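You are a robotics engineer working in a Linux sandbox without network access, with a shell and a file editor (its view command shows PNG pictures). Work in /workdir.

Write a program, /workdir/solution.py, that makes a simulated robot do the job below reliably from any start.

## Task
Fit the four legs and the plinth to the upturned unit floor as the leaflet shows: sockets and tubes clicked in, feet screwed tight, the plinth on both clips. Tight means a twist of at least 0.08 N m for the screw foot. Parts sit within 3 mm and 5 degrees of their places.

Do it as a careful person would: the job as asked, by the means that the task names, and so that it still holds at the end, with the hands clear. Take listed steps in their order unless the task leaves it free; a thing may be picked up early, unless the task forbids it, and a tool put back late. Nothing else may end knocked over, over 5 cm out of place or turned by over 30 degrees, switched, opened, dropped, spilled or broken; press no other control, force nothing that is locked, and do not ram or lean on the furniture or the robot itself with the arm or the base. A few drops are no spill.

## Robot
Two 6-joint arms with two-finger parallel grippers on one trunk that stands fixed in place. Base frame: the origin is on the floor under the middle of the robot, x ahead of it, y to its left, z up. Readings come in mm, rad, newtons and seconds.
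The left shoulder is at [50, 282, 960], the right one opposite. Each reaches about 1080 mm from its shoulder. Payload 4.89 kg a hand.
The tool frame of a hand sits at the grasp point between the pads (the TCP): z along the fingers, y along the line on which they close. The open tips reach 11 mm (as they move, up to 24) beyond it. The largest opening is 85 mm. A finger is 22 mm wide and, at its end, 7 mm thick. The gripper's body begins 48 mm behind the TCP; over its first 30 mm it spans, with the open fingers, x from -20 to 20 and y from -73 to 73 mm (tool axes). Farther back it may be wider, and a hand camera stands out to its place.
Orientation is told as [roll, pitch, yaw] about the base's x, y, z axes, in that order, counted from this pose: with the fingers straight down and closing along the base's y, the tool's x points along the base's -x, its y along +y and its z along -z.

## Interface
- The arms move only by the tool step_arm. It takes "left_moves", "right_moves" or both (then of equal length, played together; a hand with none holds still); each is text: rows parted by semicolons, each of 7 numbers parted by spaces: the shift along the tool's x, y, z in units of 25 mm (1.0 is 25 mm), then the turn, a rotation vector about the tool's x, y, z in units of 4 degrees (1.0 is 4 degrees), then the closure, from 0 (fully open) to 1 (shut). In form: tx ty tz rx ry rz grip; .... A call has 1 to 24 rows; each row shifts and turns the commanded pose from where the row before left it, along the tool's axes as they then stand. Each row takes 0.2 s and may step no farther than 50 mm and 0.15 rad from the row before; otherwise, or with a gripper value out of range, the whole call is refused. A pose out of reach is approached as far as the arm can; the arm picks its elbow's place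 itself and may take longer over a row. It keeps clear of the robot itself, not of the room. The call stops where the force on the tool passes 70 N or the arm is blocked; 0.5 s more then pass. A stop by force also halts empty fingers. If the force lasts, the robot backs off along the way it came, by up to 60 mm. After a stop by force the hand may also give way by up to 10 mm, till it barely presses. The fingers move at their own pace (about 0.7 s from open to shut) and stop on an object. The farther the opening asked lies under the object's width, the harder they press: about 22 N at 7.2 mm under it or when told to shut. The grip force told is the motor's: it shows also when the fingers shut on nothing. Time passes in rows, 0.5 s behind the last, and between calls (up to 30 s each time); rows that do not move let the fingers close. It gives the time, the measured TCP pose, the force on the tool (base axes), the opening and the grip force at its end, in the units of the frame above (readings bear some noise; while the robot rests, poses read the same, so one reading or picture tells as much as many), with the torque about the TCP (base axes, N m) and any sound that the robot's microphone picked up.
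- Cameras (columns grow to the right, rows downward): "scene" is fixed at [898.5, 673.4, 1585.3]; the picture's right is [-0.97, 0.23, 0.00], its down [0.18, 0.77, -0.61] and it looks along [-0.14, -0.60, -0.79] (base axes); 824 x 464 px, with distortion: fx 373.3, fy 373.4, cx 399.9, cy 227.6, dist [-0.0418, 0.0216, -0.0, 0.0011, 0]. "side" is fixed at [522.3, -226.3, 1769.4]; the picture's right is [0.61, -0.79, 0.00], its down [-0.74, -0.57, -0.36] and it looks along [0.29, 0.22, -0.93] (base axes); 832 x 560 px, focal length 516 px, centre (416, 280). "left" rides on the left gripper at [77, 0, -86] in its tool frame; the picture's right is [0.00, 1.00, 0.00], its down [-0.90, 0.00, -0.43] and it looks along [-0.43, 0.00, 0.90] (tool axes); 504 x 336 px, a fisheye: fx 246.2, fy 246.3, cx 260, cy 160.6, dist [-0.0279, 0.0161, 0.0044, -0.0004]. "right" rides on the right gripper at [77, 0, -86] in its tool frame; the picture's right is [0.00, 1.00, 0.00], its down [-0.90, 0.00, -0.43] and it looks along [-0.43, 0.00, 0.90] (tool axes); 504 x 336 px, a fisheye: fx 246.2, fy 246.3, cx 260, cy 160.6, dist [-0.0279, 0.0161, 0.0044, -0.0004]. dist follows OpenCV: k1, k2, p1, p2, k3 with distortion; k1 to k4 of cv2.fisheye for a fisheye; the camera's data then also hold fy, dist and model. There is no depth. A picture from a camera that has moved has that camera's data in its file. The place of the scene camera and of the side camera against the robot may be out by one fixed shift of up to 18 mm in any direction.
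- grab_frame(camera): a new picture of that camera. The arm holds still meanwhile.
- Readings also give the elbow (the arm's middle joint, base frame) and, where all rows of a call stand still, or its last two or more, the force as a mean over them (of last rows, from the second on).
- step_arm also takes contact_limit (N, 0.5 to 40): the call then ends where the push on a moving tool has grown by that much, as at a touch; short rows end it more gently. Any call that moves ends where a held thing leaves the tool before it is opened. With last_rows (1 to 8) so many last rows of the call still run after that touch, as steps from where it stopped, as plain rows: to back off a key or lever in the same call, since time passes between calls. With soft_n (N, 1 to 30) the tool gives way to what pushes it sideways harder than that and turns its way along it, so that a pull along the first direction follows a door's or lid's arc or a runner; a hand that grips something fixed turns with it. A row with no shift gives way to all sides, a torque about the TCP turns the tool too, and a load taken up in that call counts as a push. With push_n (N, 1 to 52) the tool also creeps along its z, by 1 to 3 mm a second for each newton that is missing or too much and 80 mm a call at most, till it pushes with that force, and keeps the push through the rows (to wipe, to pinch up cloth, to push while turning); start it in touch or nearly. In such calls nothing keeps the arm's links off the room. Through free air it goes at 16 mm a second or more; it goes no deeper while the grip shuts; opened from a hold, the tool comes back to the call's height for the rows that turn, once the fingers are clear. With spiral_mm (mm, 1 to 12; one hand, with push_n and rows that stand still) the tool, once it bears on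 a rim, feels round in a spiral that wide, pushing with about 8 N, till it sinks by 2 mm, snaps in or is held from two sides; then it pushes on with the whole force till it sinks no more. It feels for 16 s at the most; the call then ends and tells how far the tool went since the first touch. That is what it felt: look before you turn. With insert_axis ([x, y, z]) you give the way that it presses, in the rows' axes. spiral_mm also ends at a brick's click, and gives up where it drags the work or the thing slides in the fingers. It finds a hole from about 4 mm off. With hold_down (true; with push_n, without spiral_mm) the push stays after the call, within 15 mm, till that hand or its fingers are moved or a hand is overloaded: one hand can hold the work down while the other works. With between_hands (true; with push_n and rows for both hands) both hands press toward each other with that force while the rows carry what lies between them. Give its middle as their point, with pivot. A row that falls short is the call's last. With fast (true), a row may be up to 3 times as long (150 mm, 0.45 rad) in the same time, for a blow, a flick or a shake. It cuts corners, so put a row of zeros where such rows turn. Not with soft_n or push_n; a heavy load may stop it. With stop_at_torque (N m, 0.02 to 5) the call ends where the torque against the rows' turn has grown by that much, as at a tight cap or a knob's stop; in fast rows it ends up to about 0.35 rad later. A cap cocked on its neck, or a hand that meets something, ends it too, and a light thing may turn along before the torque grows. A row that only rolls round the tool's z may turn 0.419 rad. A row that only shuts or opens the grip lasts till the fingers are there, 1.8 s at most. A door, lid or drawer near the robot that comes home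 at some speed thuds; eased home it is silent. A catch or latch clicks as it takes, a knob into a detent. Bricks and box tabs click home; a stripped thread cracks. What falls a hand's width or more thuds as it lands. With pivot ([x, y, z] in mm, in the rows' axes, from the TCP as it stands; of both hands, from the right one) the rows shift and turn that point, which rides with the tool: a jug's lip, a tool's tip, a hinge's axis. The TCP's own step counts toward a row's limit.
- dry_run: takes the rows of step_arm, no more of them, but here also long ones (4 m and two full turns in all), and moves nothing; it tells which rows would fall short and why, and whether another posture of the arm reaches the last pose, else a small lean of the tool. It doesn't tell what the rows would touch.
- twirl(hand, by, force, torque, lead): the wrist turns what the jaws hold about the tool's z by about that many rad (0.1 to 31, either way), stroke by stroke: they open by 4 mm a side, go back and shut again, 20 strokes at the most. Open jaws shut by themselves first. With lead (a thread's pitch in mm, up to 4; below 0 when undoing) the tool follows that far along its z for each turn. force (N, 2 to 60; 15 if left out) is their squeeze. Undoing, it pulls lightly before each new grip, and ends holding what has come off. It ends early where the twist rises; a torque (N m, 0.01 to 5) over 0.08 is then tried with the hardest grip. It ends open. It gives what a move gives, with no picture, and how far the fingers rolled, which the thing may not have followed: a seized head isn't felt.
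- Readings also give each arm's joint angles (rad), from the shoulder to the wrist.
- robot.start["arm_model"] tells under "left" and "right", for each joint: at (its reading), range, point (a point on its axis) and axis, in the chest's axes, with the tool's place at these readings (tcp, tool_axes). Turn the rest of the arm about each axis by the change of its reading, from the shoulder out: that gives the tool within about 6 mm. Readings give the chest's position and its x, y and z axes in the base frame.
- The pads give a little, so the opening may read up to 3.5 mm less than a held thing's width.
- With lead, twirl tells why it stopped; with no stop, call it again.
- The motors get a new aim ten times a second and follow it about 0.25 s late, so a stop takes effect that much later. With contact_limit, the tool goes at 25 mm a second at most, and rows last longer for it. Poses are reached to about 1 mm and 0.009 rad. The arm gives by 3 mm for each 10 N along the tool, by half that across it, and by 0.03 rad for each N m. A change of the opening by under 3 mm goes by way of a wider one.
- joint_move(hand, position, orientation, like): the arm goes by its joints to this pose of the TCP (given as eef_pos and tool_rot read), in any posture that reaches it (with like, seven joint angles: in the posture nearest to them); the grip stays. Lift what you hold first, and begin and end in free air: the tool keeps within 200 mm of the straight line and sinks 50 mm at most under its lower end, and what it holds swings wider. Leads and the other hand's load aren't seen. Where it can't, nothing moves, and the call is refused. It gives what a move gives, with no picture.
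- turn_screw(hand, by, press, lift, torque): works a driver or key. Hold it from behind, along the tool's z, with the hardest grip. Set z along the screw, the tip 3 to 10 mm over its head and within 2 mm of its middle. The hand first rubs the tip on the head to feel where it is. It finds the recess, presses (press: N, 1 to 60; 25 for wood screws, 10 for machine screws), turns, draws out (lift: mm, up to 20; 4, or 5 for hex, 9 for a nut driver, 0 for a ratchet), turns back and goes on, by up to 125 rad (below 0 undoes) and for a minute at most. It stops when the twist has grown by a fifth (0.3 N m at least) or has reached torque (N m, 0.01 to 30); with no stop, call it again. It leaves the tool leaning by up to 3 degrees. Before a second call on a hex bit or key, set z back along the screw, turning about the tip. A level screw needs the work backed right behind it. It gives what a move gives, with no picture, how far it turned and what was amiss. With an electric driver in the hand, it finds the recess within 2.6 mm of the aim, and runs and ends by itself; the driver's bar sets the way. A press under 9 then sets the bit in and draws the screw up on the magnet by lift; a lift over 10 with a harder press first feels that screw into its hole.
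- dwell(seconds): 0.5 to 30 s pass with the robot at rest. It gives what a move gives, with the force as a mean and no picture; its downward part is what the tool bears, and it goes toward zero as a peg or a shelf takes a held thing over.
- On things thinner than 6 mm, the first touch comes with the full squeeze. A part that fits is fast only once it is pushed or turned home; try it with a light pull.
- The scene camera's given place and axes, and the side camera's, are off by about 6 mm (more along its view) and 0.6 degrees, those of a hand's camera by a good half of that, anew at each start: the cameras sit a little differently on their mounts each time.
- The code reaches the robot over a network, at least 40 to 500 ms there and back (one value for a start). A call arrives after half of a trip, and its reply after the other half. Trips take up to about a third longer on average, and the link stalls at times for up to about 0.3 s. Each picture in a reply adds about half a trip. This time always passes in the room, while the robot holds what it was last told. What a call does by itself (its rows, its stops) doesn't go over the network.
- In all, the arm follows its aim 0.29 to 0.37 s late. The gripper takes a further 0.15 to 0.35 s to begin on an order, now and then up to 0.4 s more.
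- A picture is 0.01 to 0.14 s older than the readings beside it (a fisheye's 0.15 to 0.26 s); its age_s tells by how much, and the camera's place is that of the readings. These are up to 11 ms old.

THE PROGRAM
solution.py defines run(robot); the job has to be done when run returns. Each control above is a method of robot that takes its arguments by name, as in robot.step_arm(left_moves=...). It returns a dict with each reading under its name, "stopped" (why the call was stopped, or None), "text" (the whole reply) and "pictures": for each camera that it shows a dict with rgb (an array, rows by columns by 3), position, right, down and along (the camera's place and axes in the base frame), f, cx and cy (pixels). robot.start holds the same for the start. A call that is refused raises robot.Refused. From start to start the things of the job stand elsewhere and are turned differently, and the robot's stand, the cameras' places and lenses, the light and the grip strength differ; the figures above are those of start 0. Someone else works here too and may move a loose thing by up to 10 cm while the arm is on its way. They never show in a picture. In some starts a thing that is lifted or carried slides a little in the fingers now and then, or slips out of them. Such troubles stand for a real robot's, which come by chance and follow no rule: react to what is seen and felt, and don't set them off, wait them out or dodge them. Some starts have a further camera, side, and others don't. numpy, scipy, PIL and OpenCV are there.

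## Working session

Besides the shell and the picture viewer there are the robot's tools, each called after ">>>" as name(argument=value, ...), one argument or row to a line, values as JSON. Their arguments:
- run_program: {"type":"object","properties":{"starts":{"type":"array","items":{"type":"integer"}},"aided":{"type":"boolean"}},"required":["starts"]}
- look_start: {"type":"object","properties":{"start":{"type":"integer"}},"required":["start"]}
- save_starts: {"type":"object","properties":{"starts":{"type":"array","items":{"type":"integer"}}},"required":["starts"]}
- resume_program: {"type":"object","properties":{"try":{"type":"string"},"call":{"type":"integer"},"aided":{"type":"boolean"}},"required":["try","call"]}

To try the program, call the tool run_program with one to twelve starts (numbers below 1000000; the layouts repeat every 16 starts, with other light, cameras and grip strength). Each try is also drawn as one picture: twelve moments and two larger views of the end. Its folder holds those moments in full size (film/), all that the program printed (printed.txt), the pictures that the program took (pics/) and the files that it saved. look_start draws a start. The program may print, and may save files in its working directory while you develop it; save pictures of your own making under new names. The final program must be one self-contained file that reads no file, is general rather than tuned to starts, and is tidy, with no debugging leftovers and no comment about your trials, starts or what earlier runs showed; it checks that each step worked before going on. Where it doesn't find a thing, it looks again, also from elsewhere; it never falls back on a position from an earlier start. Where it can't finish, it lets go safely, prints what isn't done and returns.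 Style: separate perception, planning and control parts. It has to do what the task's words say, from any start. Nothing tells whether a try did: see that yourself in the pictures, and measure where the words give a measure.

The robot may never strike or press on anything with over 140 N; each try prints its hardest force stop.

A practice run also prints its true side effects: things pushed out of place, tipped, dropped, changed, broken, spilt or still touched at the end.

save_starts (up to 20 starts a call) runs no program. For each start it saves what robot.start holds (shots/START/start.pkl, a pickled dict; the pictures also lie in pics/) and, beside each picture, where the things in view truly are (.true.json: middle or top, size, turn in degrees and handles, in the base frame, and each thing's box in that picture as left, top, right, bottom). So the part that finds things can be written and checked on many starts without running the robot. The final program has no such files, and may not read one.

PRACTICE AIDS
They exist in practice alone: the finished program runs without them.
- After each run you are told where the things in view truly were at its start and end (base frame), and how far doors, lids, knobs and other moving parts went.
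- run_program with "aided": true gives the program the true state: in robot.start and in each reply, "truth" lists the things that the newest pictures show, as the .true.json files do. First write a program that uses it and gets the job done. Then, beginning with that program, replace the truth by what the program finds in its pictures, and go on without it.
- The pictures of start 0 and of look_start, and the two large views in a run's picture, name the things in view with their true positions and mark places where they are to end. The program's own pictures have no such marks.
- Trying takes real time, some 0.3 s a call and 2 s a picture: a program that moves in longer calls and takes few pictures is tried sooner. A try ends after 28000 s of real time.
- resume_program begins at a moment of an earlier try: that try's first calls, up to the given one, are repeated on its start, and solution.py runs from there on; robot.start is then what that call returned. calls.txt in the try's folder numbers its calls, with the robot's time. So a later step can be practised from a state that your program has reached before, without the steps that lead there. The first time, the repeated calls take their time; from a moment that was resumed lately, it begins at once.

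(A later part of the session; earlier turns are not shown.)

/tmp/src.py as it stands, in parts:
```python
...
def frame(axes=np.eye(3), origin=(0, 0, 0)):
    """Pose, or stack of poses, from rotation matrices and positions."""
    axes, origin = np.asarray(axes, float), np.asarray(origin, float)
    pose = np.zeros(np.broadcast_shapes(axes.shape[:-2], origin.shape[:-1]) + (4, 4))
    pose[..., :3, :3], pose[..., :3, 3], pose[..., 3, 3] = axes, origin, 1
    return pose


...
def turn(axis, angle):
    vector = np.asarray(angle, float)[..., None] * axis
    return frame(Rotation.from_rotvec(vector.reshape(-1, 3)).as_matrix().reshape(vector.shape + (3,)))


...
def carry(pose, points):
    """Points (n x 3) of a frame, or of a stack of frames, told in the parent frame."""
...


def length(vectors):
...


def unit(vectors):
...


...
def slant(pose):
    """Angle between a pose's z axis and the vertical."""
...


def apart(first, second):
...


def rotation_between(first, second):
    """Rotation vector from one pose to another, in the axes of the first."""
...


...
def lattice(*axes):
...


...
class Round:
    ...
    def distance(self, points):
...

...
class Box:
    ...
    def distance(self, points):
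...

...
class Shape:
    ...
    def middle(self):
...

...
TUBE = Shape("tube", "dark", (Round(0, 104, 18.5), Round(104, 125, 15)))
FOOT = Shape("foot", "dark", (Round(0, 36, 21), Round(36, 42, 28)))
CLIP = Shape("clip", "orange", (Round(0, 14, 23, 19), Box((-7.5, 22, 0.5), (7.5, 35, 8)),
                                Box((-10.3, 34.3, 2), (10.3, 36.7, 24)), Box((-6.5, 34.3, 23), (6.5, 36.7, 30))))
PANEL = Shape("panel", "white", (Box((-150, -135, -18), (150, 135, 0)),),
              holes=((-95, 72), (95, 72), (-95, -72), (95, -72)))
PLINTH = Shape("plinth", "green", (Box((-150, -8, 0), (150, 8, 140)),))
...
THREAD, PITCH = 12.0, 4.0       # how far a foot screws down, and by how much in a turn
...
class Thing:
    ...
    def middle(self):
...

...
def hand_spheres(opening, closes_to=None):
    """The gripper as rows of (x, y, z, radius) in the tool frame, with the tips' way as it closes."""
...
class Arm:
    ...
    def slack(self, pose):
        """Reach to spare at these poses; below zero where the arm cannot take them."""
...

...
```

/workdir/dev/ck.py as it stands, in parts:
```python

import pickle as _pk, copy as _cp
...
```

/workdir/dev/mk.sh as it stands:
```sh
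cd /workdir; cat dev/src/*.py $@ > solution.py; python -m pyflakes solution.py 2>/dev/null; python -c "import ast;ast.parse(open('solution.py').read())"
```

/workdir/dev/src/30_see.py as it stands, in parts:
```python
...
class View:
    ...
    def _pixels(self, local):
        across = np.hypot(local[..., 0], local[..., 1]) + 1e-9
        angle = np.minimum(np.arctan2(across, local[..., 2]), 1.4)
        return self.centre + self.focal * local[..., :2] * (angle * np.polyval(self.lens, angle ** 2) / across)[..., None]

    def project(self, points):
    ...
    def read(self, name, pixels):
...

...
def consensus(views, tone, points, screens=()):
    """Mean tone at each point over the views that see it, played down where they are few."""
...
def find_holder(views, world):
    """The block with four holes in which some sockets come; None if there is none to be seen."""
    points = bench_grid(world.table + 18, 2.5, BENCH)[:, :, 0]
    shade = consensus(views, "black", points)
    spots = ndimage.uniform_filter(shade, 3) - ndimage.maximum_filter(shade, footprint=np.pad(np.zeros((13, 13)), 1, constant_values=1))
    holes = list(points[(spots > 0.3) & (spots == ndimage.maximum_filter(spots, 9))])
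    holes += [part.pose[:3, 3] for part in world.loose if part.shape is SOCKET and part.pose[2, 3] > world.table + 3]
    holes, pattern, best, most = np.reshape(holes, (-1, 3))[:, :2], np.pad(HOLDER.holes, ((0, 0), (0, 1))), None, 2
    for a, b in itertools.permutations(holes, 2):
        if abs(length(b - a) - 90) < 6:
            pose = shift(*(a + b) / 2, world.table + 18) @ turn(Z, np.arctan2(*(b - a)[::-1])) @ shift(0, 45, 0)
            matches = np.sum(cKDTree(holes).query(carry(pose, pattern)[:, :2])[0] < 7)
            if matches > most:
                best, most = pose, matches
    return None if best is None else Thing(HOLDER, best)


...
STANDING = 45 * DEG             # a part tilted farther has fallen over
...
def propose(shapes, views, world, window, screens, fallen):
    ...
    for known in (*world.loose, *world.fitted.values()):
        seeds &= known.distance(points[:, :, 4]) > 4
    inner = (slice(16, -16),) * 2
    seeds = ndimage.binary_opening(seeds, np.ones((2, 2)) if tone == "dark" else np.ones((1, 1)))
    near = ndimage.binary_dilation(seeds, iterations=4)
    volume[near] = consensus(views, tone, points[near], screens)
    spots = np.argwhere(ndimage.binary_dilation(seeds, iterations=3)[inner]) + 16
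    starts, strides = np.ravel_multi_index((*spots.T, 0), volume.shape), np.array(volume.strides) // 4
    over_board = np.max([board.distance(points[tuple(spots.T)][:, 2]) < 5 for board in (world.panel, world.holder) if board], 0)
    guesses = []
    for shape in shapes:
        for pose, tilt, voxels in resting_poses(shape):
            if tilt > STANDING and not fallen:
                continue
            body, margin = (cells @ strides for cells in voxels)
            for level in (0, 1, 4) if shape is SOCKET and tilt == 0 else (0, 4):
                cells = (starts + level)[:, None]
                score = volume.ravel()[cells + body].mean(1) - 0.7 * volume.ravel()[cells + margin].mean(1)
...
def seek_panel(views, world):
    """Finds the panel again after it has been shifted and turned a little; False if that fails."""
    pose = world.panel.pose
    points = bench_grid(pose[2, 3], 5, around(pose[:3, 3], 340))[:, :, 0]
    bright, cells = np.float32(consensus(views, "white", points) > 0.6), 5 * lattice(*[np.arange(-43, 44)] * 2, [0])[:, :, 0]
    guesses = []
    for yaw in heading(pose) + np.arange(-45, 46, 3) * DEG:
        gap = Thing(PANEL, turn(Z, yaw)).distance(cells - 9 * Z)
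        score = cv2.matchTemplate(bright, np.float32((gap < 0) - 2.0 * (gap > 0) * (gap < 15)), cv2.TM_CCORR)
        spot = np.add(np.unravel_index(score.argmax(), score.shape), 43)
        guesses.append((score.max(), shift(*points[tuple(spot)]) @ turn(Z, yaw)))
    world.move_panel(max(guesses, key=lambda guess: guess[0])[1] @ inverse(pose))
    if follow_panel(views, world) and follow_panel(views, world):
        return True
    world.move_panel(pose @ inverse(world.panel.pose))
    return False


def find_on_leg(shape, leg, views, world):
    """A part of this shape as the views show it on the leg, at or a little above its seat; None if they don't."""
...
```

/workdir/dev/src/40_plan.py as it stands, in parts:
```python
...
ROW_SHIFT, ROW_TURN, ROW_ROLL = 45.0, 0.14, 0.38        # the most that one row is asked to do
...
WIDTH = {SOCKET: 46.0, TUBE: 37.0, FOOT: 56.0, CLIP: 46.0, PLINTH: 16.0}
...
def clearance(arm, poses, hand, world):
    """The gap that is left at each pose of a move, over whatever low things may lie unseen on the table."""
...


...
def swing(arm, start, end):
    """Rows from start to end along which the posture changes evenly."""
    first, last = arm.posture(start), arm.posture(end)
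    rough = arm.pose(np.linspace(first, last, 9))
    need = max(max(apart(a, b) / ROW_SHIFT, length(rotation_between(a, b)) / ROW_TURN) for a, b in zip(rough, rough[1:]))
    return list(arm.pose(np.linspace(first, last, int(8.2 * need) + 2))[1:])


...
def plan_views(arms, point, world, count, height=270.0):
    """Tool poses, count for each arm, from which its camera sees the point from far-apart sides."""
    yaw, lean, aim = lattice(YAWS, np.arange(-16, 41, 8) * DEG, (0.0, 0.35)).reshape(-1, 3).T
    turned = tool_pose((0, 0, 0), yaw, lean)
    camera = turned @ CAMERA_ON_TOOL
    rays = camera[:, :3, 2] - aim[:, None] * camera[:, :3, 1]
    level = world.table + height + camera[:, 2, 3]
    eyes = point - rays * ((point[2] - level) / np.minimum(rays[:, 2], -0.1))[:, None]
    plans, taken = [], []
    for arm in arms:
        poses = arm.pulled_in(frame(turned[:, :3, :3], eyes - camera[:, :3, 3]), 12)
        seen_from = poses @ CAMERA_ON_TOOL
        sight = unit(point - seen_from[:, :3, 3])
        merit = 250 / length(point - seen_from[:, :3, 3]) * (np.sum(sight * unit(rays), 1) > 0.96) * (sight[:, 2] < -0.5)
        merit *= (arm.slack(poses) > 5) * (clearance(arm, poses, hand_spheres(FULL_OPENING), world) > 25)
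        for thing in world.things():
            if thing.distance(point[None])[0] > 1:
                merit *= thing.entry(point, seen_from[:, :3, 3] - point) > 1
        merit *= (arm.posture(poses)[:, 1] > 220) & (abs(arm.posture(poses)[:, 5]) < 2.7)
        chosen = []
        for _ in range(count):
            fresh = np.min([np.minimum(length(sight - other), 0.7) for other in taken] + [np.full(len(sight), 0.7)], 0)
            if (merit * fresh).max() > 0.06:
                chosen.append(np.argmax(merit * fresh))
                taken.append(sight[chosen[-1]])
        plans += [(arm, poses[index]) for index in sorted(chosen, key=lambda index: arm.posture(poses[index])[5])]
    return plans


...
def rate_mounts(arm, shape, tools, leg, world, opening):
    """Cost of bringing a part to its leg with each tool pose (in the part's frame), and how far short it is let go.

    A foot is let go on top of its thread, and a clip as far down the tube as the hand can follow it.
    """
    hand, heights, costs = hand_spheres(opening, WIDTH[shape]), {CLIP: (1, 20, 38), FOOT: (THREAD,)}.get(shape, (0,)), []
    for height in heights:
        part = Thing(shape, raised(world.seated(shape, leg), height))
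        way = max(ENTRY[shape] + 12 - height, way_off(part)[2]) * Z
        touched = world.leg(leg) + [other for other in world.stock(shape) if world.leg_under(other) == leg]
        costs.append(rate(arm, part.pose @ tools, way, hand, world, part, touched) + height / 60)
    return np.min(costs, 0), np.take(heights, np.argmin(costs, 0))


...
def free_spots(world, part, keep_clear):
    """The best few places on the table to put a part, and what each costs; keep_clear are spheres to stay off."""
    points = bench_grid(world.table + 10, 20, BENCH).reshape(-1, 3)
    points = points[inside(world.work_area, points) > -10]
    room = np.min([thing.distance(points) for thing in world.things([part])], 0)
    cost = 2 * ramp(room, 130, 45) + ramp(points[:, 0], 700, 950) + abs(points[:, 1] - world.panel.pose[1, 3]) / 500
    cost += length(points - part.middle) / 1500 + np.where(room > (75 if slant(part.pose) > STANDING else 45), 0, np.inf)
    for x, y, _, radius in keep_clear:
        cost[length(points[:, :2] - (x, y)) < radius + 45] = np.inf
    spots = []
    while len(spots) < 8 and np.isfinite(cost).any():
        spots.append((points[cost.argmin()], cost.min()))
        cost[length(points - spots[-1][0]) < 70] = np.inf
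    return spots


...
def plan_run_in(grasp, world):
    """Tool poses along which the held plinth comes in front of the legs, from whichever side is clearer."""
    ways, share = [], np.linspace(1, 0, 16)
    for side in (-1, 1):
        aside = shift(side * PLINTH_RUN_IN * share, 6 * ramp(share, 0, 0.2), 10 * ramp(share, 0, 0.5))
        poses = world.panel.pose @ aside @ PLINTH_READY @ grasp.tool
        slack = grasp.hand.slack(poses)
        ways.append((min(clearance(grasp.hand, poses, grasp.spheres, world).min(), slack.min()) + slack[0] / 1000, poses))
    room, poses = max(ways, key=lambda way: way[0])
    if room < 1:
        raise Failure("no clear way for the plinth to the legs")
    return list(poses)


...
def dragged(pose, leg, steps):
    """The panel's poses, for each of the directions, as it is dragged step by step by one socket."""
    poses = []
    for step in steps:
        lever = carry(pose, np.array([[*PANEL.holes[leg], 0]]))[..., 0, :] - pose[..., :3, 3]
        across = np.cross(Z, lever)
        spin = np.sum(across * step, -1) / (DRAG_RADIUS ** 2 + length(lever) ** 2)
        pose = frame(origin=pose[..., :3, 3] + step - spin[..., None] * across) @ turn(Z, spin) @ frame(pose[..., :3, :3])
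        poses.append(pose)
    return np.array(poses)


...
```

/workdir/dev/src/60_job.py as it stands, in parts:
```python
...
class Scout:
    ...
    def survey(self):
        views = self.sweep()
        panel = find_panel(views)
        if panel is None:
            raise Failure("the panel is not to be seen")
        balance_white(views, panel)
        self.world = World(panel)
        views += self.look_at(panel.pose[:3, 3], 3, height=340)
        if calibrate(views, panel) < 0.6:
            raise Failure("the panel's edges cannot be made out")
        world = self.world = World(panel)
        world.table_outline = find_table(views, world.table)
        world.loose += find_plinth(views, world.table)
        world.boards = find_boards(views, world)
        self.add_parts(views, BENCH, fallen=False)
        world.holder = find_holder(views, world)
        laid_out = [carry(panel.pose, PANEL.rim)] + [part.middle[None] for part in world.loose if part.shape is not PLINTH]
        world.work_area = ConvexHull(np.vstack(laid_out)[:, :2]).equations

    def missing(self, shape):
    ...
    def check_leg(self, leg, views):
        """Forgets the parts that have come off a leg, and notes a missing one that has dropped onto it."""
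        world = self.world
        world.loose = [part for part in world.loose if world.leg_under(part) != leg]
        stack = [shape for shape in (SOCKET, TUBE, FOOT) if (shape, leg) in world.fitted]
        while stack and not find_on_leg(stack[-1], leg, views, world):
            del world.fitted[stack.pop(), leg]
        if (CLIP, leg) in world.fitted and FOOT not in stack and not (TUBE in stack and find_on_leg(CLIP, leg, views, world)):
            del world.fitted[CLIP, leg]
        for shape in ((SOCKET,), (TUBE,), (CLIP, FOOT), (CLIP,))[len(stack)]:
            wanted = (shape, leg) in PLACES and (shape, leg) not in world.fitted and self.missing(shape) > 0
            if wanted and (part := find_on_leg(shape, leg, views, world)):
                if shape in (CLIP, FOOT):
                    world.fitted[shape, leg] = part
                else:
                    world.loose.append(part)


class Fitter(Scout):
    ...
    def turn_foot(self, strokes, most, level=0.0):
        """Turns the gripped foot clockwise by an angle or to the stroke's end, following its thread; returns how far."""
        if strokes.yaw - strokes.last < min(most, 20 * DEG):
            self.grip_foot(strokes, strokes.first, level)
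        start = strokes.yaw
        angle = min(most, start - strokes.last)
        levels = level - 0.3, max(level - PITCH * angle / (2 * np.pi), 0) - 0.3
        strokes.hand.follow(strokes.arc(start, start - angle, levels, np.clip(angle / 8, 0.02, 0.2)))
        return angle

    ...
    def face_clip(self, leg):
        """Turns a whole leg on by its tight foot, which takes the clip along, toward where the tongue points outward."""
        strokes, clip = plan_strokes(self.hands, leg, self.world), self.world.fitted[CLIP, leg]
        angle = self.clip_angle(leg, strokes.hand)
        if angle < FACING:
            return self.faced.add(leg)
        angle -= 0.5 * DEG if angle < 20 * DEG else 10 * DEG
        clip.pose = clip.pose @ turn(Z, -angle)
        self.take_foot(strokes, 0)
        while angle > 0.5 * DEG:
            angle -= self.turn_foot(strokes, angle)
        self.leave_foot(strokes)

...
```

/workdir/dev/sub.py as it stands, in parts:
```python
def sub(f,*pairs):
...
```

```bash
cd /workdir; cat > /tmp/e.py <<'E'
exec(open('/workdir/dev/sub.py').read())
sub('30_see.py','''        return self.centre + self.focal * local[..., :2] * (angle * np.polyval(self.lens, angle ** 2) / across)[..., None]
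''','''        bent = angle * np.polyval(self.lens, angle ** 2)
        return self.centre + self.focal * local[..., :2] * (bent / across)[..., None]
''','''    spots = ndimage.uniform_filter(shade, 3) - ndimage.maximum_filter(shade, footprint=np.pad(np.zeros((13, 13)), 1, constant_values=1))
''','''    ring = np.pad(np.zeros((13, 13)), 1, constant_values=1)
    spots = ndimage.uniform_filter(shade, 3) - ndimage.maximum_filter(shade, footprint=ring)
''','''    over_board = np.max([board.distance(points[tuple(spots.T)][:, 2]) < 5 for board in (world.panel, world.holder) if board], 0)
''','''    low_points = points[tuple(spots.T)][:, 2]
    over_board = np.max([board.distance(low_points) < 5 for board in (world.panel, world.holder) if board], 0)
''','''    bright, cells = np.float32(consensus(views, "white", points) > 0.6), 5 * lattice(*[np.arange(-43, 44)] * 2, [0])[:, :, 0]
''','''    bright = np.float32(consensus(views, "white", points) > 0.6)
    cells = 5 * lattice(np.arange(-43, 44), np.arange(-43, 44), [0])[:, :, 0]
''')
sub('40_plan.py','''    need = max(max(apart(a, b) / ROW_SHIFT, length(rotation_between(a, b)) / ROW_TURN) for a, b in zip(rough, rough[1:]))
''','''    need = max(max(apart(a, b) / ROW_SHIFT, length(rotation_between(a, b)) / ROW_TURN)
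               for a, b in zip(rough, rough[1:]))
''','''        merit = 250 / length(point - seen_from[:, :3, 3]) * (np.sum(sight * unit(rays), 1) > 0.96) * (sight[:, 2] < -0.5)
''','''        merit = 250 / length(point - seen_from[:, :3, 3])
        merit *= (np.sum(sight * unit(rays), 1) > 0.96) & (sight[:, 2] < -0.5)
''','''    hand, heights, costs = hand_spheres(opening, WIDTH[shape]), {CLIP: (1, 20, 38), FOOT: (THREAD,)}.get(shape, (0,)), []
''','''    heights = {CLIP: (1, 20, 38), FOOT: (THREAD,)}.get(shape, (0,))
    hand, costs = hand_spheres(opening, WIDTH[shape]), []
''','''    cost += length(points - part.middle) / 1500 + np.where(room > (75 if slant(part.pose) > STANDING else 45), 0, np.inf)
''','''    cost += length(points - part.middle) / 1500
    cost[room <= (75 if slant(part.pose) > STANDING else 45)] = np.inf
''','''        ways.append((min(clearance(grasp.hand, poses, grasp.spheres, world).min(), slack.min()) + slack[0] / 1000, poses))
''','''        gap = clearance(grasp.hand, poses, grasp.spheres, world).min()
        ways.append((min(gap, slack.min()) + slack[0] / 1000, poses))
''','''        pose = frame(origin=pose[..., :3, 3] + step - spin[..., None] * across) @ turn(Z, spin) @ frame(pose[..., :3, :3])
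''','''        middle = pose[..., :3, 3] + step - spin[..., None] * across
        pose = frame(origin=middle) @ turn(Z, spin) @ frame(pose[..., :3, :3])
''')
sub('60_job.py','''        laid_out = [carry(panel.pose, PANEL.rim)] + [part.middle[None] for part in world.loose if part.shape is not PLINTH]
        world.work_area = ConvexHull(np.vstack(laid_out)[:, :2]).equations
''','''        laid_out = [part.middle for part in world.loose if part.shape is not PLINTH]
        world.work_area = ConvexHull(np.vstack([carry(panel.pose, PANEL.rim), *laid_out])[:, :2]).equations
''','''        if (CLIP, leg) in world.fitted and FOOT not in stack and not (TUBE in stack and find_on_leg(CLIP, leg, views, world)):
            del world.fitted[CLIP, leg]
''','''        if (CLIP, leg) in world.fitted and FOOT not in stack:
            if TUBE not in stack or not find_on_leg(CLIP, leg, views, world):
                del world.fitted[CLIP, leg]
''','''"""Turns the gripped foot clockwise by an angle or to the stroke's end, following its thread; returns how far."""''',
'''"""Turns the gripped foot down its thread, by an angle or to the stroke's end; returns how far."""''',
'''"""Turns a whole leg on by its tight foot, which takes the clip along, toward where the tongue points outward."""''',
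'''"""Turns a whole leg on by its tight foot, which takes the clip along, till the tongue points outward."""''')
E
python /tmp/e.py; bash dev/mk.sh; python dev/shadow.py; (timeout 500 python dev/mock.py 9 0.0 > /tmp/m9.txt 2>&1; cp /tmp/mock/log.txt /tmp/log9.txt; tail -4 /tmp/m9.txt; grep -c . /tmp/log9.txt; grep -A12 CRASH /tmp/log9.txt;  timeout 300 python dev/mock.py 4 0.03 2 | tail -12; grep -A12 CRASH /tmp/mock/log.txt)
```

```text
unused set() []
long lines []
survey 15
Done: the four legs and the plinth are fitted.
sim 1312s cpu 40s 751
89
survey 15
Setback: things round the socket are no longer as they were
Setback: heard a thud
Setback: heard a thud
Setback: heard a thud
Setback: heard a thud
Setback: heard a thud
Setback: heard a thud
Setback: heard a thud
Done: the four legs and the plinth are fitted.
sim 1939s cpu 39s 1048
```

```bash
cd /workdir; bash dev/mk.sh dev/ck.py dev/hooks.py; cat dev/lg.sh
```

```text
sed "s/\.0,/,/g; s/\.0\]/]/g; s/, /,/g; s/'//g; s/  */ /g; s/\[ /[/g; s/\. / /g; s/\.\]/]/g; s/stopped in row [0-9]* ([a-z ]*): //; s/; the comm[^|]*//; s/ | None//" /workdir/runs/$1/log.txt | cut -c1-${2:-200}
```

>>> run_program(
  starts=[113,132,150,167,186,194,216,236,253,270,89,96],
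  aided=true,
)

```text
start 113: the program ran to its end; ended at 1412 s after 765 calls; force stops 0; side effects: none; picture: runs/029_start113/film.png
truly, at the start (base frame, mm): unit floor panel middle [710.0, 0.0, 731.0], turned -90.0 degrees; plinth clip middle [787.0, -220.0, 735.0], turned 97.0 degrees; plinth clip middle [824.0, -318.0, 735.0], turned -77.0 degrees; sage plinth middle [710.0, -401.0, 796.0], turned -180.0 degrees; leg socket middle [575.0, 467.0, 741.0], turned 62.0 degrees; leg socket middle [588.0, 191.0, 742.0], turned -80.0 degrees; leg socket middle [685.0, 345.0, 747.0], turned -90.0 degrees; leg socket middle [595.0, 345.0, 747.0], turned 103.0 degrees; leg tube middle [910.0, 163.0, 782.0], turned 146.0 degrees; leg tube middle [883.0, 286.0, 782.0], turned -169.0 degrees; leg tube middle [797.0, 406.0, 782.0], turned -43.0 degrees; leg tube middle [947.0, 350.0, 782.0], turned 115.0 degrees; screw foot middle [572.0, -221.0, 741.0], turned 37.0 degrees; screw foot middle [584.0, -316.0, 741.0], turned -138.0 degrees; screw foot middle [701.0, -217.0, 741.0], turned -114.0 degrees; screw foot middle [673.0, -311.0, 741.0], turned -104.0 degrees
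truly, at the end (base frame, mm): unit floor panel middle [710.0, -1.0, 731.0], turned -90.0 degrees; plinth clip middle [788.0, -96.0, 785.0], turned -90.0 degrees; plinth clip middle [788.0, 94.0, 785.0], turned -89.0 degrees; sage plinth middle [822.0, 0.0, 810.0], turned -90.0 degrees; leg socket middle [782.0, 94.0, 749.0], turned -107.0 degrees; leg socket middle [637.0, -96.0, 749.0], turned 165.0 degrees; leg socket middle [638.0, 94.0, 749.0], turned -158.0 degrees; leg socket middle [781.0, -96.0, 749.0], turned -62.0 degrees; leg tube middle [638.0, 94.0, 808.0], turned 94.0 degrees; leg tube middle [781.0, -96.0, 808.0], turned 32.0 degrees; leg tube middle [782.0, 94.0, 808.0], turned 156.0 degrees; leg tube middle [637.0, -96.0, 808.0], turned -67.0 degrees; screw foot middle [781.0, 94.0, 869.0], turned -69.0 degrees; screw foot middle [780.0, -96.0, 869.0], turned 109.0 degrees; screw foot middle [637.0, -96.0, 869.0], turned 105.0 degrees; screw foot middle [638.0, 94.0, 869.0], turned -112.0 degrees
Done: the four legs and the plinth are fitted.

start 132: the program ran to its end; ended at 1631 s after 835 calls; force stops 0; side effects: none; picture: runs/029_start132/film.png
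truly, at the start (base frame, mm): unit floor panel middle [817.0, 153.0, 731.0], turned -89.0 degrees; plinth clip middle [885.0, -57.0, 735.0], turned -98.0 degrees; plinth clip middle [837.0, -164.0, 735.0], turned 133.0 degrees; sage plinth middle [810.0, -251.0, 796.0], turned -180.0 degrees; leg socket middle [841.0, 503.0, 741.0], turned -92.0 degrees; leg socket middle [632.0, 352.0, 741.0], turned -100.0 degrees; leg socket middle [894.0, 369.0, 741.0], turned -103.0 degrees; leg socket middle [1028.0, 393.0, 741.0], turned 86.0 degrees; leg tube middle [1005.0, 199.0, 782.0], turned 11.0 degrees; leg tube middle [1029.0, 497.0, 782.0], turned 37.0 degrees; leg tube middle [756.0, 584.0, 782.0], turned 113.0 degrees; leg tube middle [830.0, 576.0, 782.0], turned 166.0 degrees; screw foot middle [616.0, 177.0, 741.0], turned -140.0 degrees; screw foot middle [637.0, -163.0, 741.0], turned -166.0 degrees; screw foot middle [761.0, -56.0, 741.0], turned -163.0 degrees; screw foot middle [633.0, -52.0, 741.0], turned -180.0 degrees
truly, at the end (base frame, mm): unit floor panel middle [785.0, 160.0, 731.0], turned -103.0 degrees; plinth clip middle [839.0, 49.0, 785.0], turned -103.0 degrees; plinth clip middle [883.0, 234.0, 785.0], turned -103.0 degrees; sage plinth middle [894.0, 134.0, 810.0], turned -103.0 degrees; leg socket middle [736.0, 269.0, 749.0], turned 155.0 degrees; leg socket middle [877.0, 236.0, 749.0], turned -9.0 degrees; leg socket middle [833.0, 51.0, 749.0], turned 94.0 degrees; leg socket middle [693.0, 84.0, 749.0], turned 109.0 degrees; leg tube middle [737.0, 269.0, 808.0], turned -46.0 degrees; leg tube middle [693.0, 84.0, 808.0], turned 64.0 degrees; leg tube middle [833.0, 51.0, 808.0], turned -54.0 degrees; leg tube middle [877.0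, 236.0, 808.0], turned -108.0 degrees; screw foot middle [832.0, 51.0, 869.0], turned 86.0 degrees; screw foot middle [693.0, 85.0, 869.0], turned -99.0 degrees; screw foot middle [737.0, 269.0, 869.0], turned -179.0 degrees; screw foot middle [877.0, 236.0, 869.0], turned -50.0 degrees
Done: the four legs and the plinth are fitted.

start 150: the program ran to its end; ended at 1700 s after 753 calls; force stops 0; side effects: none; picture: runs/029_start150/film.png
truly, at the start (base frame, mm): unit floor panel middle [810.0, 0.0, 731.0], turned -90.0 degrees; plinth clip middle [927.0, -207.0, 735.0], turned -118.0 degrees; plinth clip middle [917.0, -335.0, 735.0], turned 87.0 degrees; sage plinth middle [810.0, -401.0, 796.0], turned -180.0 degrees; leg socket middle [625.0, 358.0, 741.0], turned -21.0 degrees; leg socket middle [695.0, 255.0, 747.0], turned -90.0 degrees; leg socket middle [910.0, 297.0, 741.0], turned 141.0 degrees; leg socket middle [919.0, 406.0, 741.0], turned -28.0 degrees; leg tube middle [619.0, 191.0, 782.0], turned -12.0 degrees; leg tube middle [722.0, 429.0, 782.0], turned -104.0 degrees; leg tube middle [771.0, 190.0, 782.0], turned 60.0 degrees; leg tube middle [996.0, 320.0, 782.0], turned 95.0 degrees; screw foot middle [705.0, -215.0, 741.0], turned -90.0 degrees; screw foot middle [646.0, -318.0, 741.0], turned -117.0 degrees; screw foot middle [821.0, -236.0, 741.0], turned -154.0 degrees; screw foot middle [769.0, -322.0, 741.0], turned 98.0 degrees
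truly, at the end (base frame, mm): unit floor panel middle [794.0, -2.0, 731.0], turned -95.0 degrees; plinth clip middle [879.0, 87.0, 785.0], turned -94.0 degrees; plinth clip middle [865.0, -102.0, 785.0], turned -94.0 degrees; sage plinth middle [906.0, -10.0, 810.0], turned -94.0 degrees; leg socket middle [714.0, -91.0, 749.0], turned -46.0 degrees; leg socket middle [873.0, 87.0, 749.0], turned -118.0 degrees; leg socket middle [858.0, -102.0, 749.0], turned -71.0 degrees; leg socket middle [729.0, 99.0, 749.0], turned -91.0 degrees; leg tube middle [873.0, 87.0, 808.0], turned -31.0 degrees; leg tube middle [858.0, -102.0, 808.0], turned 33.0 degrees; leg tube middle [730.0, 99.0, 808.0], turned 15.0 degrees; leg tube middle [715.0, -91.0, 808.0], turned 25.0 degrees; screw foot middle [873.0, 88.0, 869.0], turned -82.0 degrees; screw foot middle [858.0, -102.0, 869.0], turned 73.0 degrees; screw foot middle [715.0, -91.0, 869.0], turned 176.0 degrees; screw foot middle [730.0, 99.0, 869.0], turned 90.0 degrees
Done: the four legs and the plinth are fitted.

start 167: the program ran to its end; ended at 1443 s after 705 calls; force stops 0; side effects: none; picture: runs/029_start167/film.png
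truly, at the start (base frame, mm): unit floor panel middle [760.0, 0.0, 731.0], turned -90.0 degrees; plinth clip middle [877.0, -236.0, 735.0], turned 179.0 degrees; plinth clip middle [851.0, -323.0, 735.0], turned -88.0 degrees; sage plinth middle [760.0, -401.0, 796.0], turned -180.0 degrees; leg socket middle [573.0, 406.0, 741.0], turned 154.0 degrees; leg socket middle [588.0, 206.0, 742.0], turned 37.0 degrees; leg socket middle [754.0, 405.0, 741.0], turned 0.0 degrees; leg socket middle [794.0, 283.0, 741.0], turned -61.0 degrees; leg tube middle [910.0, 196.0, 782.0], turned 79.0 degrees; leg tube middle [844.0, 424.0, 782.0], turned -97.0 degrees; leg tube middle [870.0, 333.0, 782.0], turned 88.0 degrees; leg tube middle [954.0, 344.0, 782.0], turned -175.0 degrees; screw foot middle [626.0, -196.0, 741.0], turned -103.0 degrees; screw foot middle [664.0, -285.0, 741.0], turned -3.0 degrees; screw foot middle [793.0, -213.0, 741.0], turned -136.0 degrees; screw foot middle [765.0, -318.0, 741.0], turned -97.0 degrees
truly, at the end (base frame, mm): unit floor panel middle [760.0, 0.0, 731.0], turned -90.0 degrees; plinth clip middle [838.0, -95.0, 785.0], turned -90.0 degrees; plinth clip middle [838.0, 95.0, 785.0], turned -89.0 degrees; sage plinth middle [873.0, 2.0, 810.0], turned -90.0 degrees; leg socket middle [832.0, 95.0, 749.0], turned -40.0 degrees; leg socket middle [832.0, -95.0, 749.0], turned 134.0 degrees; leg socket middle [688.0, -95.0, 749.0], turned -175.0 degrees; leg socket middle [688.0, 95.0, 749.0], turned -123.0 degrees; leg tube middle [688.0, 95.0, 808.0], turned 21.0 degrees; leg tube middle [832.0, 95.0, 808.0], turned 69.0 degrees; leg tube middle [832.0, -95.0, 808.0], turned -179.0 degrees; leg tube middle [688.0, -95.0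, 808.0], turned 49.0 degrees; screw foot middle [832.0, 95.0, 869.0], turned 113.0 degrees; screw foot middle [832.0, -95.0, 869.0], turned 134.0 degrees; screw foot middle [688.0, -95.0, 869.0], turned 102.0 degrees; screw foot middle [688.0, 95.0, 869.0], turned -106.0 degrees
Done: the four legs and the plinth are fitted.

start 186: the program ran to its end; ended at 1599 s after 786 calls; force stops 0; side effects: none; picture: runs/029_start186/film.png
truly, at the start (base frame, mm): unit floor panel middle [810.0, 50.0, 731.0], turned -90.0 degrees; plinth clip middle [635.0, -185.0, 735.0], turned 55.0 degrees; plinth clip middle [877.0, -256.0, 735.0], turned -60.0 degrees; sage plinth middle [810.0, -351.0, 796.0], turned -180.0 degrees; leg socket middle [641.0, 391.0, 741.0], turned 83.0 degrees; leg socket middle [640.0, 278.0, 741.0], turned -37.0 degrees; leg socket middle [810.0, 247.0, 741.0], turned -31.0 degrees; leg socket middle [998.0, 240.0, 741.0], turned -74.0 degrees; leg tube middle [751.0, 486.0, 782.0], turned 10.0 degrees; leg tube middle [892.0, 286.0, 782.0], turned -62.0 degrees; leg tube middle [1038.0, 158.0, 782.0], turned -7.0 degrees; leg tube middle [962.0, 452.0, 782.0], turned 48.0 degrees; screw foot middle [629.0, -62.0, 741.0], turned 93.0 degrees; screw foot middle [712.0, -279.0, 741.0], turned -121.0 degrees; screw foot middle [738.0, -169.0, 741.0], turned 133.0 degrees; screw foot middle [898.0, -165.0, 741.0], turned -92.0 degrees
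truly, at the end (base frame, mm): unit floor panel middle [786.0, 55.0, 731.0], turned -96.0 degrees; plinth clip middle [635.0, -185.0, 735.0], turned 55.0 degrees; plinth clip middle [877.0, -256.0, 735.0], turned -60.0 degrees; sage plinth middle [810.0, -351.0, 796.0], turned -180.0 degrees; leg socket middle [867.0, 143.0, 749.0], turned 134.0 degrees; leg socket middle [848.0, -47.0, 749.0], turned 76.0 degrees; leg socket middle [705.0, -32.0, 749.0], turned -56.0 degrees; leg socket middle [724.0, 157.0, 749.0], turned -91.0 degrees; leg tube middle [867.0, 143.0, 808.0], turned -13.0 degrees; leg tube middle [848.0, -47.0, 808.0], turned -83.0 degrees; leg tube middle [704.0, -32.0, 808.0], turned -18.0 degrees; leg tube middle [724.0, 157.0, 808.0], turned 27.0 degrees; screw foot middle [618.0, -60.0, 741.0], turned 99.0 degrees; screw foot middle [712.0, -279.0, 741.0], turned -121.0 degrees; screw foot middle [738.0, -169.0, 741.0], turned 133.0 degrees; screw foot middle [898.0, -165.0, 741.0], turned -92.0 degrees
Not done: fit the clip of leg 1; fit the clip of leg 2; fit the foot of leg 1; tighten the foot of leg 1; turn the clip of leg 1 outward; fit the foot of leg 2; tighten the foot of leg 2; turn the clip of leg 2 outward; fit the foot of leg 3; tighten the foot of leg 3; fit the foot of leg 4; tighten the foot of leg 4; hang the plinth on its clips; check the finished work

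start 194: the program ran to its end; ended at 1400 s after 724 calls; force stops 0; side effects: none; picture: runs/029_start194/film.png
truly, at the start (base frame, mm): unit floor panel middle [823.0, 24.0, 731.0], turned -90.0 degrees; plinth clip middle [859.0, -189.0, 735.0], turned 107.0 degrees; plinth clip middle [958.0, -287.0, 735.0], turned 92.0 degrees; sage plinth middle [810.0, -351.0, 796.0], turned -180.0 degrees; leg socket middle [692.0, 463.0, 741.0], turned 105.0 degrees; leg socket middle [634.0, 323.0, 741.0], turned 45.0 degrees; leg socket middle [784.0, 453.0, 742.0], turned 1.0 degrees; leg socket middle [840.0, 249.0, 741.0], turned 93.0 degrees; leg tube middle [1101.0, 232.0, 782.0], turned -128.0 degrees; leg tube middle [629.0, 182.0, 782.0], turned -91.0 degrees; leg tube middle [971.0, 370.0, 782.0], turned 150.0 degrees; leg tube middle [1084.0, 420.0, 782.0], turned 137.0 degrees; screw foot middle [630.0, 32.0, 741.0], turned 4.0 degrees; screw foot middle [692.0, -275.0, 741.0], turned -53.0 degrees; screw foot middle [718.0, -184.0, 741.0], turned 69.0 degrees; screw foot middle [792.0, -290.0, 741.0], turned -86.0 degrees
truly, at the end (base frame, mm): unit floor panel middle [798.0, 10.0, 731.0], turned -97.0 degrees; plinth clip middle [865.0, -94.0, 785.0], turned -97.0 degrees; plinth clip middle [887.0, 95.0, 785.0], turned -97.0 degrees; sage plinth middle [909.0, -4.0, 810.0], turned -97.0 degrees; leg socket middle [858.0, -93.0, 749.0], turned -122.0 degrees; leg socket middle [715.0, -76.0, 749.0], turned -81.0 degrees; leg socket middle [737.0, 112.0, 749.0], turned -76.0 degrees; leg socket middle [880.0, 95.0, 749.0], turned -165.0 degrees; leg tube middle [715.0, -77.0, 808.0], turned 179.0 degrees; leg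 tube middle [880.0, 95.0, 808.0], turned 27.0 degrees; leg tube middle [858.0, -93.0, 808.0], turned -4.0 degrees; leg tube middle [738.0, 112.0, 808.0], turned 83.0 degrees; screw foot middle [880.0, 95.0, 869.0], turned 131.0 degrees; screw foot middle [858.0, -93.0, 869.0], turned -161.0 degrees; screw foot middle [738.0, 112.0, 869.0], turned 54.0 degrees; screw foot middle [715.0, -77.0, 869.0], turned -71.0 degrees
Done: the four legs and the plinth are fitted.

start 216: the program ran to its end; ended at 1568 s after 817 calls; force stops 0; side effects: none; picture: runs/029_start216/film.png
truly, at the start (base frame, mm): unit floor panel middle [818.0, -28.0, 731.0], turned -84.0 degrees; plinth clip middle [911.0, -281.0, 735.0], turned -129.0 degrees; plinth clip middle [927.0, -365.0, 735.0], turned -82.0 degrees; sage plinth middle [810.0, -451.0, 796.0], turned -180.0 degrees; leg socket middle [655.0, 363.0, 741.0], turned -78.0 degrees; leg socket middle [695.0, 205.0, 747.0], turned -90.0 degrees; leg socket middle [785.0, 390.0, 741.0], turned 117.0 degrees; leg socket middle [1031.0, 164.0, 741.0], turned -149.0 degrees; leg tube middle [613.0, -11.0, 782.0], turned -102.0 degrees; leg tube middle [868.0, 179.0, 782.0], turned 23.0 degrees; leg tube middle [887.0, 310.0, 782.0], turned 171.0 degrees; leg tube middle [1085.0, 256.0, 782.0], turned -70.0 degrees; screw foot middle [799.0, -263.0, 741.0], turned 92.0 degrees; screw foot middle [719.0, -317.0, 741.0], turned 12.0 degrees; screw foot middle [616.0, -253.0, 741.0], turned -118.0 degrees; screw foot middle [820.0, -343.0, 741.0], turned -99.0 degrees
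truly, at the end (base frame, mm): unit floor panel middle [796.0, -29.0, 731.0], turned -90.0 degrees; plinth clip middle [873.0, -125.0, 785.0], turned -90.0 degrees; plinth clip middle [874.0, 65.0, 785.0], turned -91.0 degrees; sage plinth middle [908.0, -30.0, 810.0], turned -90.0 degrees; leg socket middle [868.0, 65.0, 749.0], turned 120.0 degrees; leg socket middle [867.0, -125.0, 749.0], turned -24.0 degrees; leg socket middle [723.0, -124.0, 749.0], turned 31.0 degrees; leg socket middle [724.0, 66.0, 749.0], turned -178.0 degrees; leg tube middle [867.0, -125.0, 808.0], turned -28.0 degrees; leg tube middle [723.0, -124.0, 808.0], turned -35.0 degrees; leg tube middle [868.0, 65.0, 808.0], turned 17.0 degrees; leg tube middle [724.0, 66.0, 808.0], turned -118.0 degrees; screw foot middle [724.0, 66.0, 869.0], turned 75.0 degrees; screw foot middle [868.0, 65.0, 869.0], turned -100.0 degrees; screw foot middle [866.0, -125.0, 869.0], turned -19.0 degrees; screw foot middle [723.0, -124.0, 869.0], turned -124.0 degrees
Setback: things round the clip are no longer as they were
Setback: the fingers met something on their way to the clip
Done: the four legs and the plinth are fitted.

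start 236: the program ran to its end; ended at 1532 s after 810 calls; force stops 0; side effects: none; picture: runs/029_start236/film.png
truly, at the start (base frame, mm): unit floor panel middle [810.0, 0.0, 731.0], turned -90.0 degrees; plinth clip middle [880.0, -206.0, 735.0], turned -84.0 degrees; plinth clip middle [614.0, -134.0, 735.0], turned 13.0 degrees; sage plinth middle [810.0, -401.0, 796.0], turned -180.0 degrees; leg socket middle [884.0, 343.0, 741.0], turned -122.0 degrees; leg socket middle [818.0, 440.0, 741.0], turned 144.0 degrees; leg socket middle [897.0, 251.0, 741.0], turned 104.0 degrees; leg socket middle [785.0, 255.0, 747.0], turned -90.0 degrees; leg tube middle [1000.0, 167.0, 782.0], turned -34.0 degrees; leg tube middle [671.0, 421.0, 782.0], turned 127.0 degrees; leg tube middle [995.0, 41.0, 782.0], turned 39.0 degrees; leg tube middle [918.0, 427.0, 782.0], turned -19.0 degrees; screw foot middle [727.0, -235.0, 741.0], turned 118.0 degrees; screw foot middle [627.0, -263.0, 741.0], turned 82.0 degrees; screw foot middle [753.0, -340.0, 741.0], turned 172.0 degrees; screw foot middle [884.0, -297.0, 741.0], turned -19.0 degrees
truly, at the end (base frame, mm): unit floor panel middle [798.0, -4.0, 731.0], turned -94.0 degrees; plinth clip middle [870.0, -103.0, 785.0], turned -94.0 degrees; plinth clip middle [883.0, 86.0, 785.0], turned -94.0 degrees; sage plinth middle [910.0, -10.0, 810.0], turned -94.0 degrees; leg socket middle [863.0, -103.0, 749.0], turned 82.0 degrees; leg socket middle [733.0, 96.0, 749.0], turned -14.0 degrees; leg socket middle [720.0, -93.0, 749.0], turned 49.0 degrees; leg socket middle [876.0, 86.0, 749.0], turned -13.0 degrees; leg tube middle [733.0, 96.0, 808.0], turned -166.0 degrees; leg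 tube middle [877.0, 87.0, 808.0], turned -165.0 degrees; leg tube middle [721.0, -93.0, 808.0], turned 0.0 degrees; leg tube middle [863.0, -103.0, 808.0], turned -171.0 degrees; screw foot middle [862.0, -102.0, 869.0], turned 12.0 degrees; screw foot middle [877.0, 87.0, 869.0], turned -159.0 degrees; screw foot middle [721.0, -93.0, 870.0], turned -166.0 degrees; screw foot middle [734.0, 96.0, 869.0], turned -115.0 degrees
Setback: the fingers met something on their way to the clip
Done: the four legs and the plinth are fitted.

start 253: the program ran to its end; ended at 1439 s after 777 calls; force stops 0; side effects: none; picture: runs/029_start253/film.png
truly, at the start (base frame, mm): unit floor panel middle [760.0, 100.0, 731.0], turned -90.0 degrees; plinth clip middle [887.0, -146.0, 735.0], turned 45.0 degrees; plinth clip middle [849.0, -238.0, 735.0], turned -160.0 degrees; sage plinth middle [760.0, -301.0, 796.0], turned -180.0 degrees; leg socket middle [618.0, 518.0, 741.0], turned -52.0 degrees; leg socket middle [645.0, 355.0, 747.0], turned -90.0 degrees; leg socket middle [975.0, 357.0, 741.0], turned 145.0 degrees; leg socket middle [725.0, 518.0, 741.0], turned -75.0 degrees; leg tube middle [585.0, 179.0, 783.0], turned 103.0 degrees; leg tube middle [830.0, 346.0, 782.0], turned 175.0 degrees; leg tube middle [793.0, 442.0, 782.0], turned 162.0 degrees; leg tube middle [893.0, 458.0, 782.0], turned -170.0 degrees; screw foot middle [636.0, -118.0, 741.0], turned -34.0 degrees; screw foot middle [666.0, -220.0, 741.0], turned -73.0 degrees; screw foot middle [788.0, -110.0, 741.0], turned -99.0 degrees; screw foot middle [750.0, -214.0, 741.0], turned -86.0 degrees
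truly, at the end (base frame, mm): unit floor panel middle [752.0, 96.0, 731.0], turned -93.0 degrees; plinth clip middle [825.0, -3.0, 785.0], turned -93.0 degrees; plinth clip middle [836.0, 187.0, 785.0], turned -93.0 degrees; sage plinth middle [865.0, 90.0, 810.0], turned -93.0 degrees; leg socket middle [829.0, 187.0, 749.0], turned -80.0 degrees; leg socket middle [819.0, -3.0, 749.0], turned 111.0 degrees; leg socket middle [675.0, 5.0, 749.0], turned 70.0 degrees; leg socket middle [685.0, 195.0, 749.0], turned -147.0 degrees; leg tube middle [829.0, 187.0, 808.0], turned 113.0 degrees; leg tube middle [685.0, 195.0, 808.0], turned 121.0 degrees; leg tube middle [819.0, -3.0, 808.0], turned -5.0 degrees; leg tube middle [675.0, 5.0, 808.0], turned 117.0 degrees; screw foot middle [829.0, 187.0, 869.0], turned 0.0 degrees; screw foot middle [819.0, -3.0, 869.0], turned 170.0 degrees; screw foot middle [685.0, 195.0, 869.0], turned -120.0 degrees; screw foot middle [675.0, 5.0, 869.0], turned -105.0 degrees
Done: the four legs and the plinth are fitted.

start 270: the program ran to its end; ended at 1722 s after 910 calls; force stops 0; side effects: none; picture: runs/029_start270/film.png
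truly, at the start (base frame, mm): unit floor panel middle [725.0, 17.0, 731.0], turned -178.0 degrees; plinth clip middle [804.0, -202.0, 735.0], turned 8.0 degrees; plinth clip middle [827.0, -313.0, 735.0], turned 171.0 degrees; sage plinth middle [760.0, -401.0, 796.0], turned -180.0 degrees; leg socket middle [645.0, 345.0, 747.0], turned -90.0 degrees; leg socket middle [572.0, 225.0, 741.0], turned 112.0 degrees; leg socket middle [721.0, 411.0, 741.0], turned -171.0 degrees; leg socket middle [1084.0, 181.0, 741.0], turned 27.0 degrees; leg tube middle [809.0, 303.0, 782.0], turned 106.0 degrees; leg tube middle [974.0, 73.0, 782.0], turned 5.0 degrees; leg tube middle [966.0, 154.0, 782.0], turned -18.0 degrees; leg tube middle [816.0, 395.0, 782.0], turned -178.0 degrees; screw foot middle [605.0, -204.0, 741.0], turned 23.0 degrees; screw foot middle [629.0, -330.0, 741.0], turned 60.0 degrees; screw foot middle [725.0, -215.0, 741.0], turned -82.0 degrees; screw foot middle [731.0, -330.0, 741.0], turned -61.0 degrees
truly, at the end (base frame, mm): unit floor panel middle [725.0, 18.0, 731.0], turned -178.0 degrees; plinth clip middle [634.0, -65.0, 785.0], turned -177.0 degrees; plinth clip middle [830.0, -55.0, 785.0], turned -130.0 degrees; sage plinth middle [729.0, -94.0, 810.0], turned -177.0 degrees; leg socket middle [824.0, -50.0, 749.0], turned 116.0 degrees; leg socket middle [634.0, -58.0, 749.0], turned -39.0 degrees; leg socket middle [817.0, 94.0, 749.0], turned 116.0 degrees; leg socket middle [627.0, 86.0, 749.0], turned -36.0 degrees; leg tube middle [634.0, -58.0, 808.0], turned -54.0 degrees; leg tube middle [626.0, 85.0, 808.0], turned -41.0 degrees; leg tube middle [817.0, 94.0, 808.0], turned -68.0 degrees; leg tube middle [824.0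, -50.0, 808.0], turned 15.0 degrees; screw foot middle [817.0, 94.0, 869.0], turned 8.0 degrees; screw foot middle [824.0, -51.0, 869.0], turned -39.0 degrees; screw foot middle [625.0, 85.0, 870.0], turned 28.0 degrees; screw foot middle [634.0, -58.0, 869.0], turned -170.0 degrees
Setback: the part slipped out of the fingers
Done: the four legs and the plinth are fitted.

start 89: the program ran to its end; ended at 1338 s after 655 calls; force stops 0; side effects: none; picture: runs/029_start89/film.png
truly, at the start (base frame, mm): unit floor panel middle [645.0, -73.0, 731.0], turned -5.0 degrees; plinth clip middle [855.0, 23.0, 735.0], turned 3.0 degrees; plinth clip middle [992.0, -92.0, 735.0], turned -79.0 degrees; sage plinth middle [1051.0, -90.0, 796.0], turned -90.0 degrees; leg socket middle [310.0, -15.0, 741.0], turned 177.0 degrees; leg socket middle [404.0, -263.0, 741.0], turned 11.0 degrees; leg socket middle [334.0, 90.0, 741.0], turned 177.0 degrees; leg socket middle [429.0, 85.0, 741.0], turned 0.0 degrees; leg tube middle [420.0, -36.0, 782.0], turned -10.0 degrees; leg tube middle [269.0, 173.0, 782.0], turned 19.0 degrees; leg tube middle [218.0, -232.0, 782.0], turned 15.0 degrees; leg tube middle [410.0, 155.0, 782.0], turned 25.0 degrees; screw foot middle [870.0, -227.0, 741.0], turned 121.0 degrees; screw foot middle [970.0, -205.0, 741.0], turned -52.0 degrees; screw foot middle [854.0, -141.0, 741.0], turned -5.0 degrees; screw foot middle [867.0, -60.0, 741.0], turned -14.0 degrees
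truly, at the end (base frame, mm): unit floor panel middle [644.0, -74.0, 731.0], turned -5.0 degrees; plinth clip middle [745.0, -3.0, 785.0], turned -4.0 degrees; plinth clip middle [556.0, 12.0, 785.0], turned -4.0 degrees; sage plinth middle [652.0, 39.0, 810.0], turned -5.0 degrees; leg socket middle [733.0, -153.0, 749.0], turned 107.0 degrees; leg socket middle [544.0, -138.0, 749.0], turned 62.0 degrees; leg socket middle [744.0, -9.0, 749.0], turned 58.0 degrees; leg socket middle [555.0, 6.0, 749.0], turned 106.0 degrees; leg tube middle [733.0, -153.0, 808.0], turned -67.0 degrees; leg tube middle [744.0, -9.0, 808.0], turned -108.0 degrees; leg tube middle [544.0, -138.0, 808.0], turned -25.0 degrees; leg tube middle [555.0, 6.0, 808.0], turned 116.0 degrees; screw foot middle [744.0, -9.0, 869.0], turned 11.0 degrees; screw foot middle [544.0, -138.0, 869.0], turned -81.0 degrees; screw foot middle [733.0, -153.0, 869.0], turned -41.0 degrees; screw foot middle [555.0, 6.0, 869.0], turned 98.0 degrees
Done: the four legs and the plinth are fitted.

start 96: the program ran to its end; ended at 1711 s after 829 calls; force stops 0; side effects: none; picture: runs/029_start96/film.png
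truly, at the start (base frame, mm): unit floor panel middle [835.0, 85.0, 731.0], turned -97.0 degrees; plinth clip middle [927.0, -158.0, 735.0], turned -134.0 degrees; plinth clip middle [919.0, -269.0, 735.0], turned 164.0 degrees; sage plinth middle [810.0, -351.0, 796.0], turned -180.0 degrees; leg socket middle [745.0, 458.0, 741.0], turned 5.0 degrees; leg socket middle [893.0, 445.0, 741.0], turned -141.0 degrees; leg socket middle [634.0, 196.0, 741.0], turned 84.0 degrees; leg socket middle [785.0, 305.0, 747.0], turned -90.0 degrees; leg tube middle [916.0, 292.0, 782.0], turned 166.0 degrees; leg tube middle [914.0, 364.0, 782.0], turned 7.0 degrees; leg tube middle [618.0, 313.0, 782.0], turned 9.0 degrees; leg tube middle [979.0, 444.0, 782.0], turned -141.0 degrees; screw foot middle [665.0, -151.0, 741.0], turned 100.0 degrees; screw foot middle [679.0, -273.0, 741.0], turned -56.0 degrees; screw foot middle [753.0, -150.0, 741.0], turned -27.0 degrees; screw foot middle [799.0, -270.0, 741.0], turned 62.0 degrees
truly, at the end (base frame, mm): unit floor panel middle [815.0, 75.0, 731.0], turned -105.0 degrees; plinth clip middle [916.0, 145.0, 785.0], turned -106.0 degrees; plinth clip middle [865.0, -37.0, 785.0], turned -106.0 degrees; sage plinth middle [923.0, 46.0, 810.0], turned -106.0 degrees; leg socket middle [859.0, -36.0, 749.0], turned 36.0 degrees; leg socket middle [771.0, 185.0, 749.0], turned 159.0 degrees; leg socket middle [720.0, 2.0, 749.0], turned 23.0 degrees; leg socket middle [909.0, 147.0, 749.0], turned -121.0 degrees; leg tube middle [720.0, 2.0, 808.0], turned 106.0 degrees; leg tube middle [771.0, 185.0, 808.0], turned -46.0 degrees; leg tube middle [909.0, 147.0, 808.0], turned -15.0 degrees; leg tube middle [858.0,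 -36.0, 808.0], turned -69.0 degrees; screw foot middle [909.0, 147.0, 869.0], turned 107.0 degrees; screw foot middle [857.0, -35.0, 870.0], turned 123.0 degrees; screw foot middle [771.0, 185.0, 869.0], turned -44.0 degrees; screw foot middle [720.0, 2.0, 869.0], turned 45.0 degrees
Setback: things round the socket are no longer as they were
Setback: things round the socket are no longer as they were
Done: the four legs and the plinth are fitted.
```

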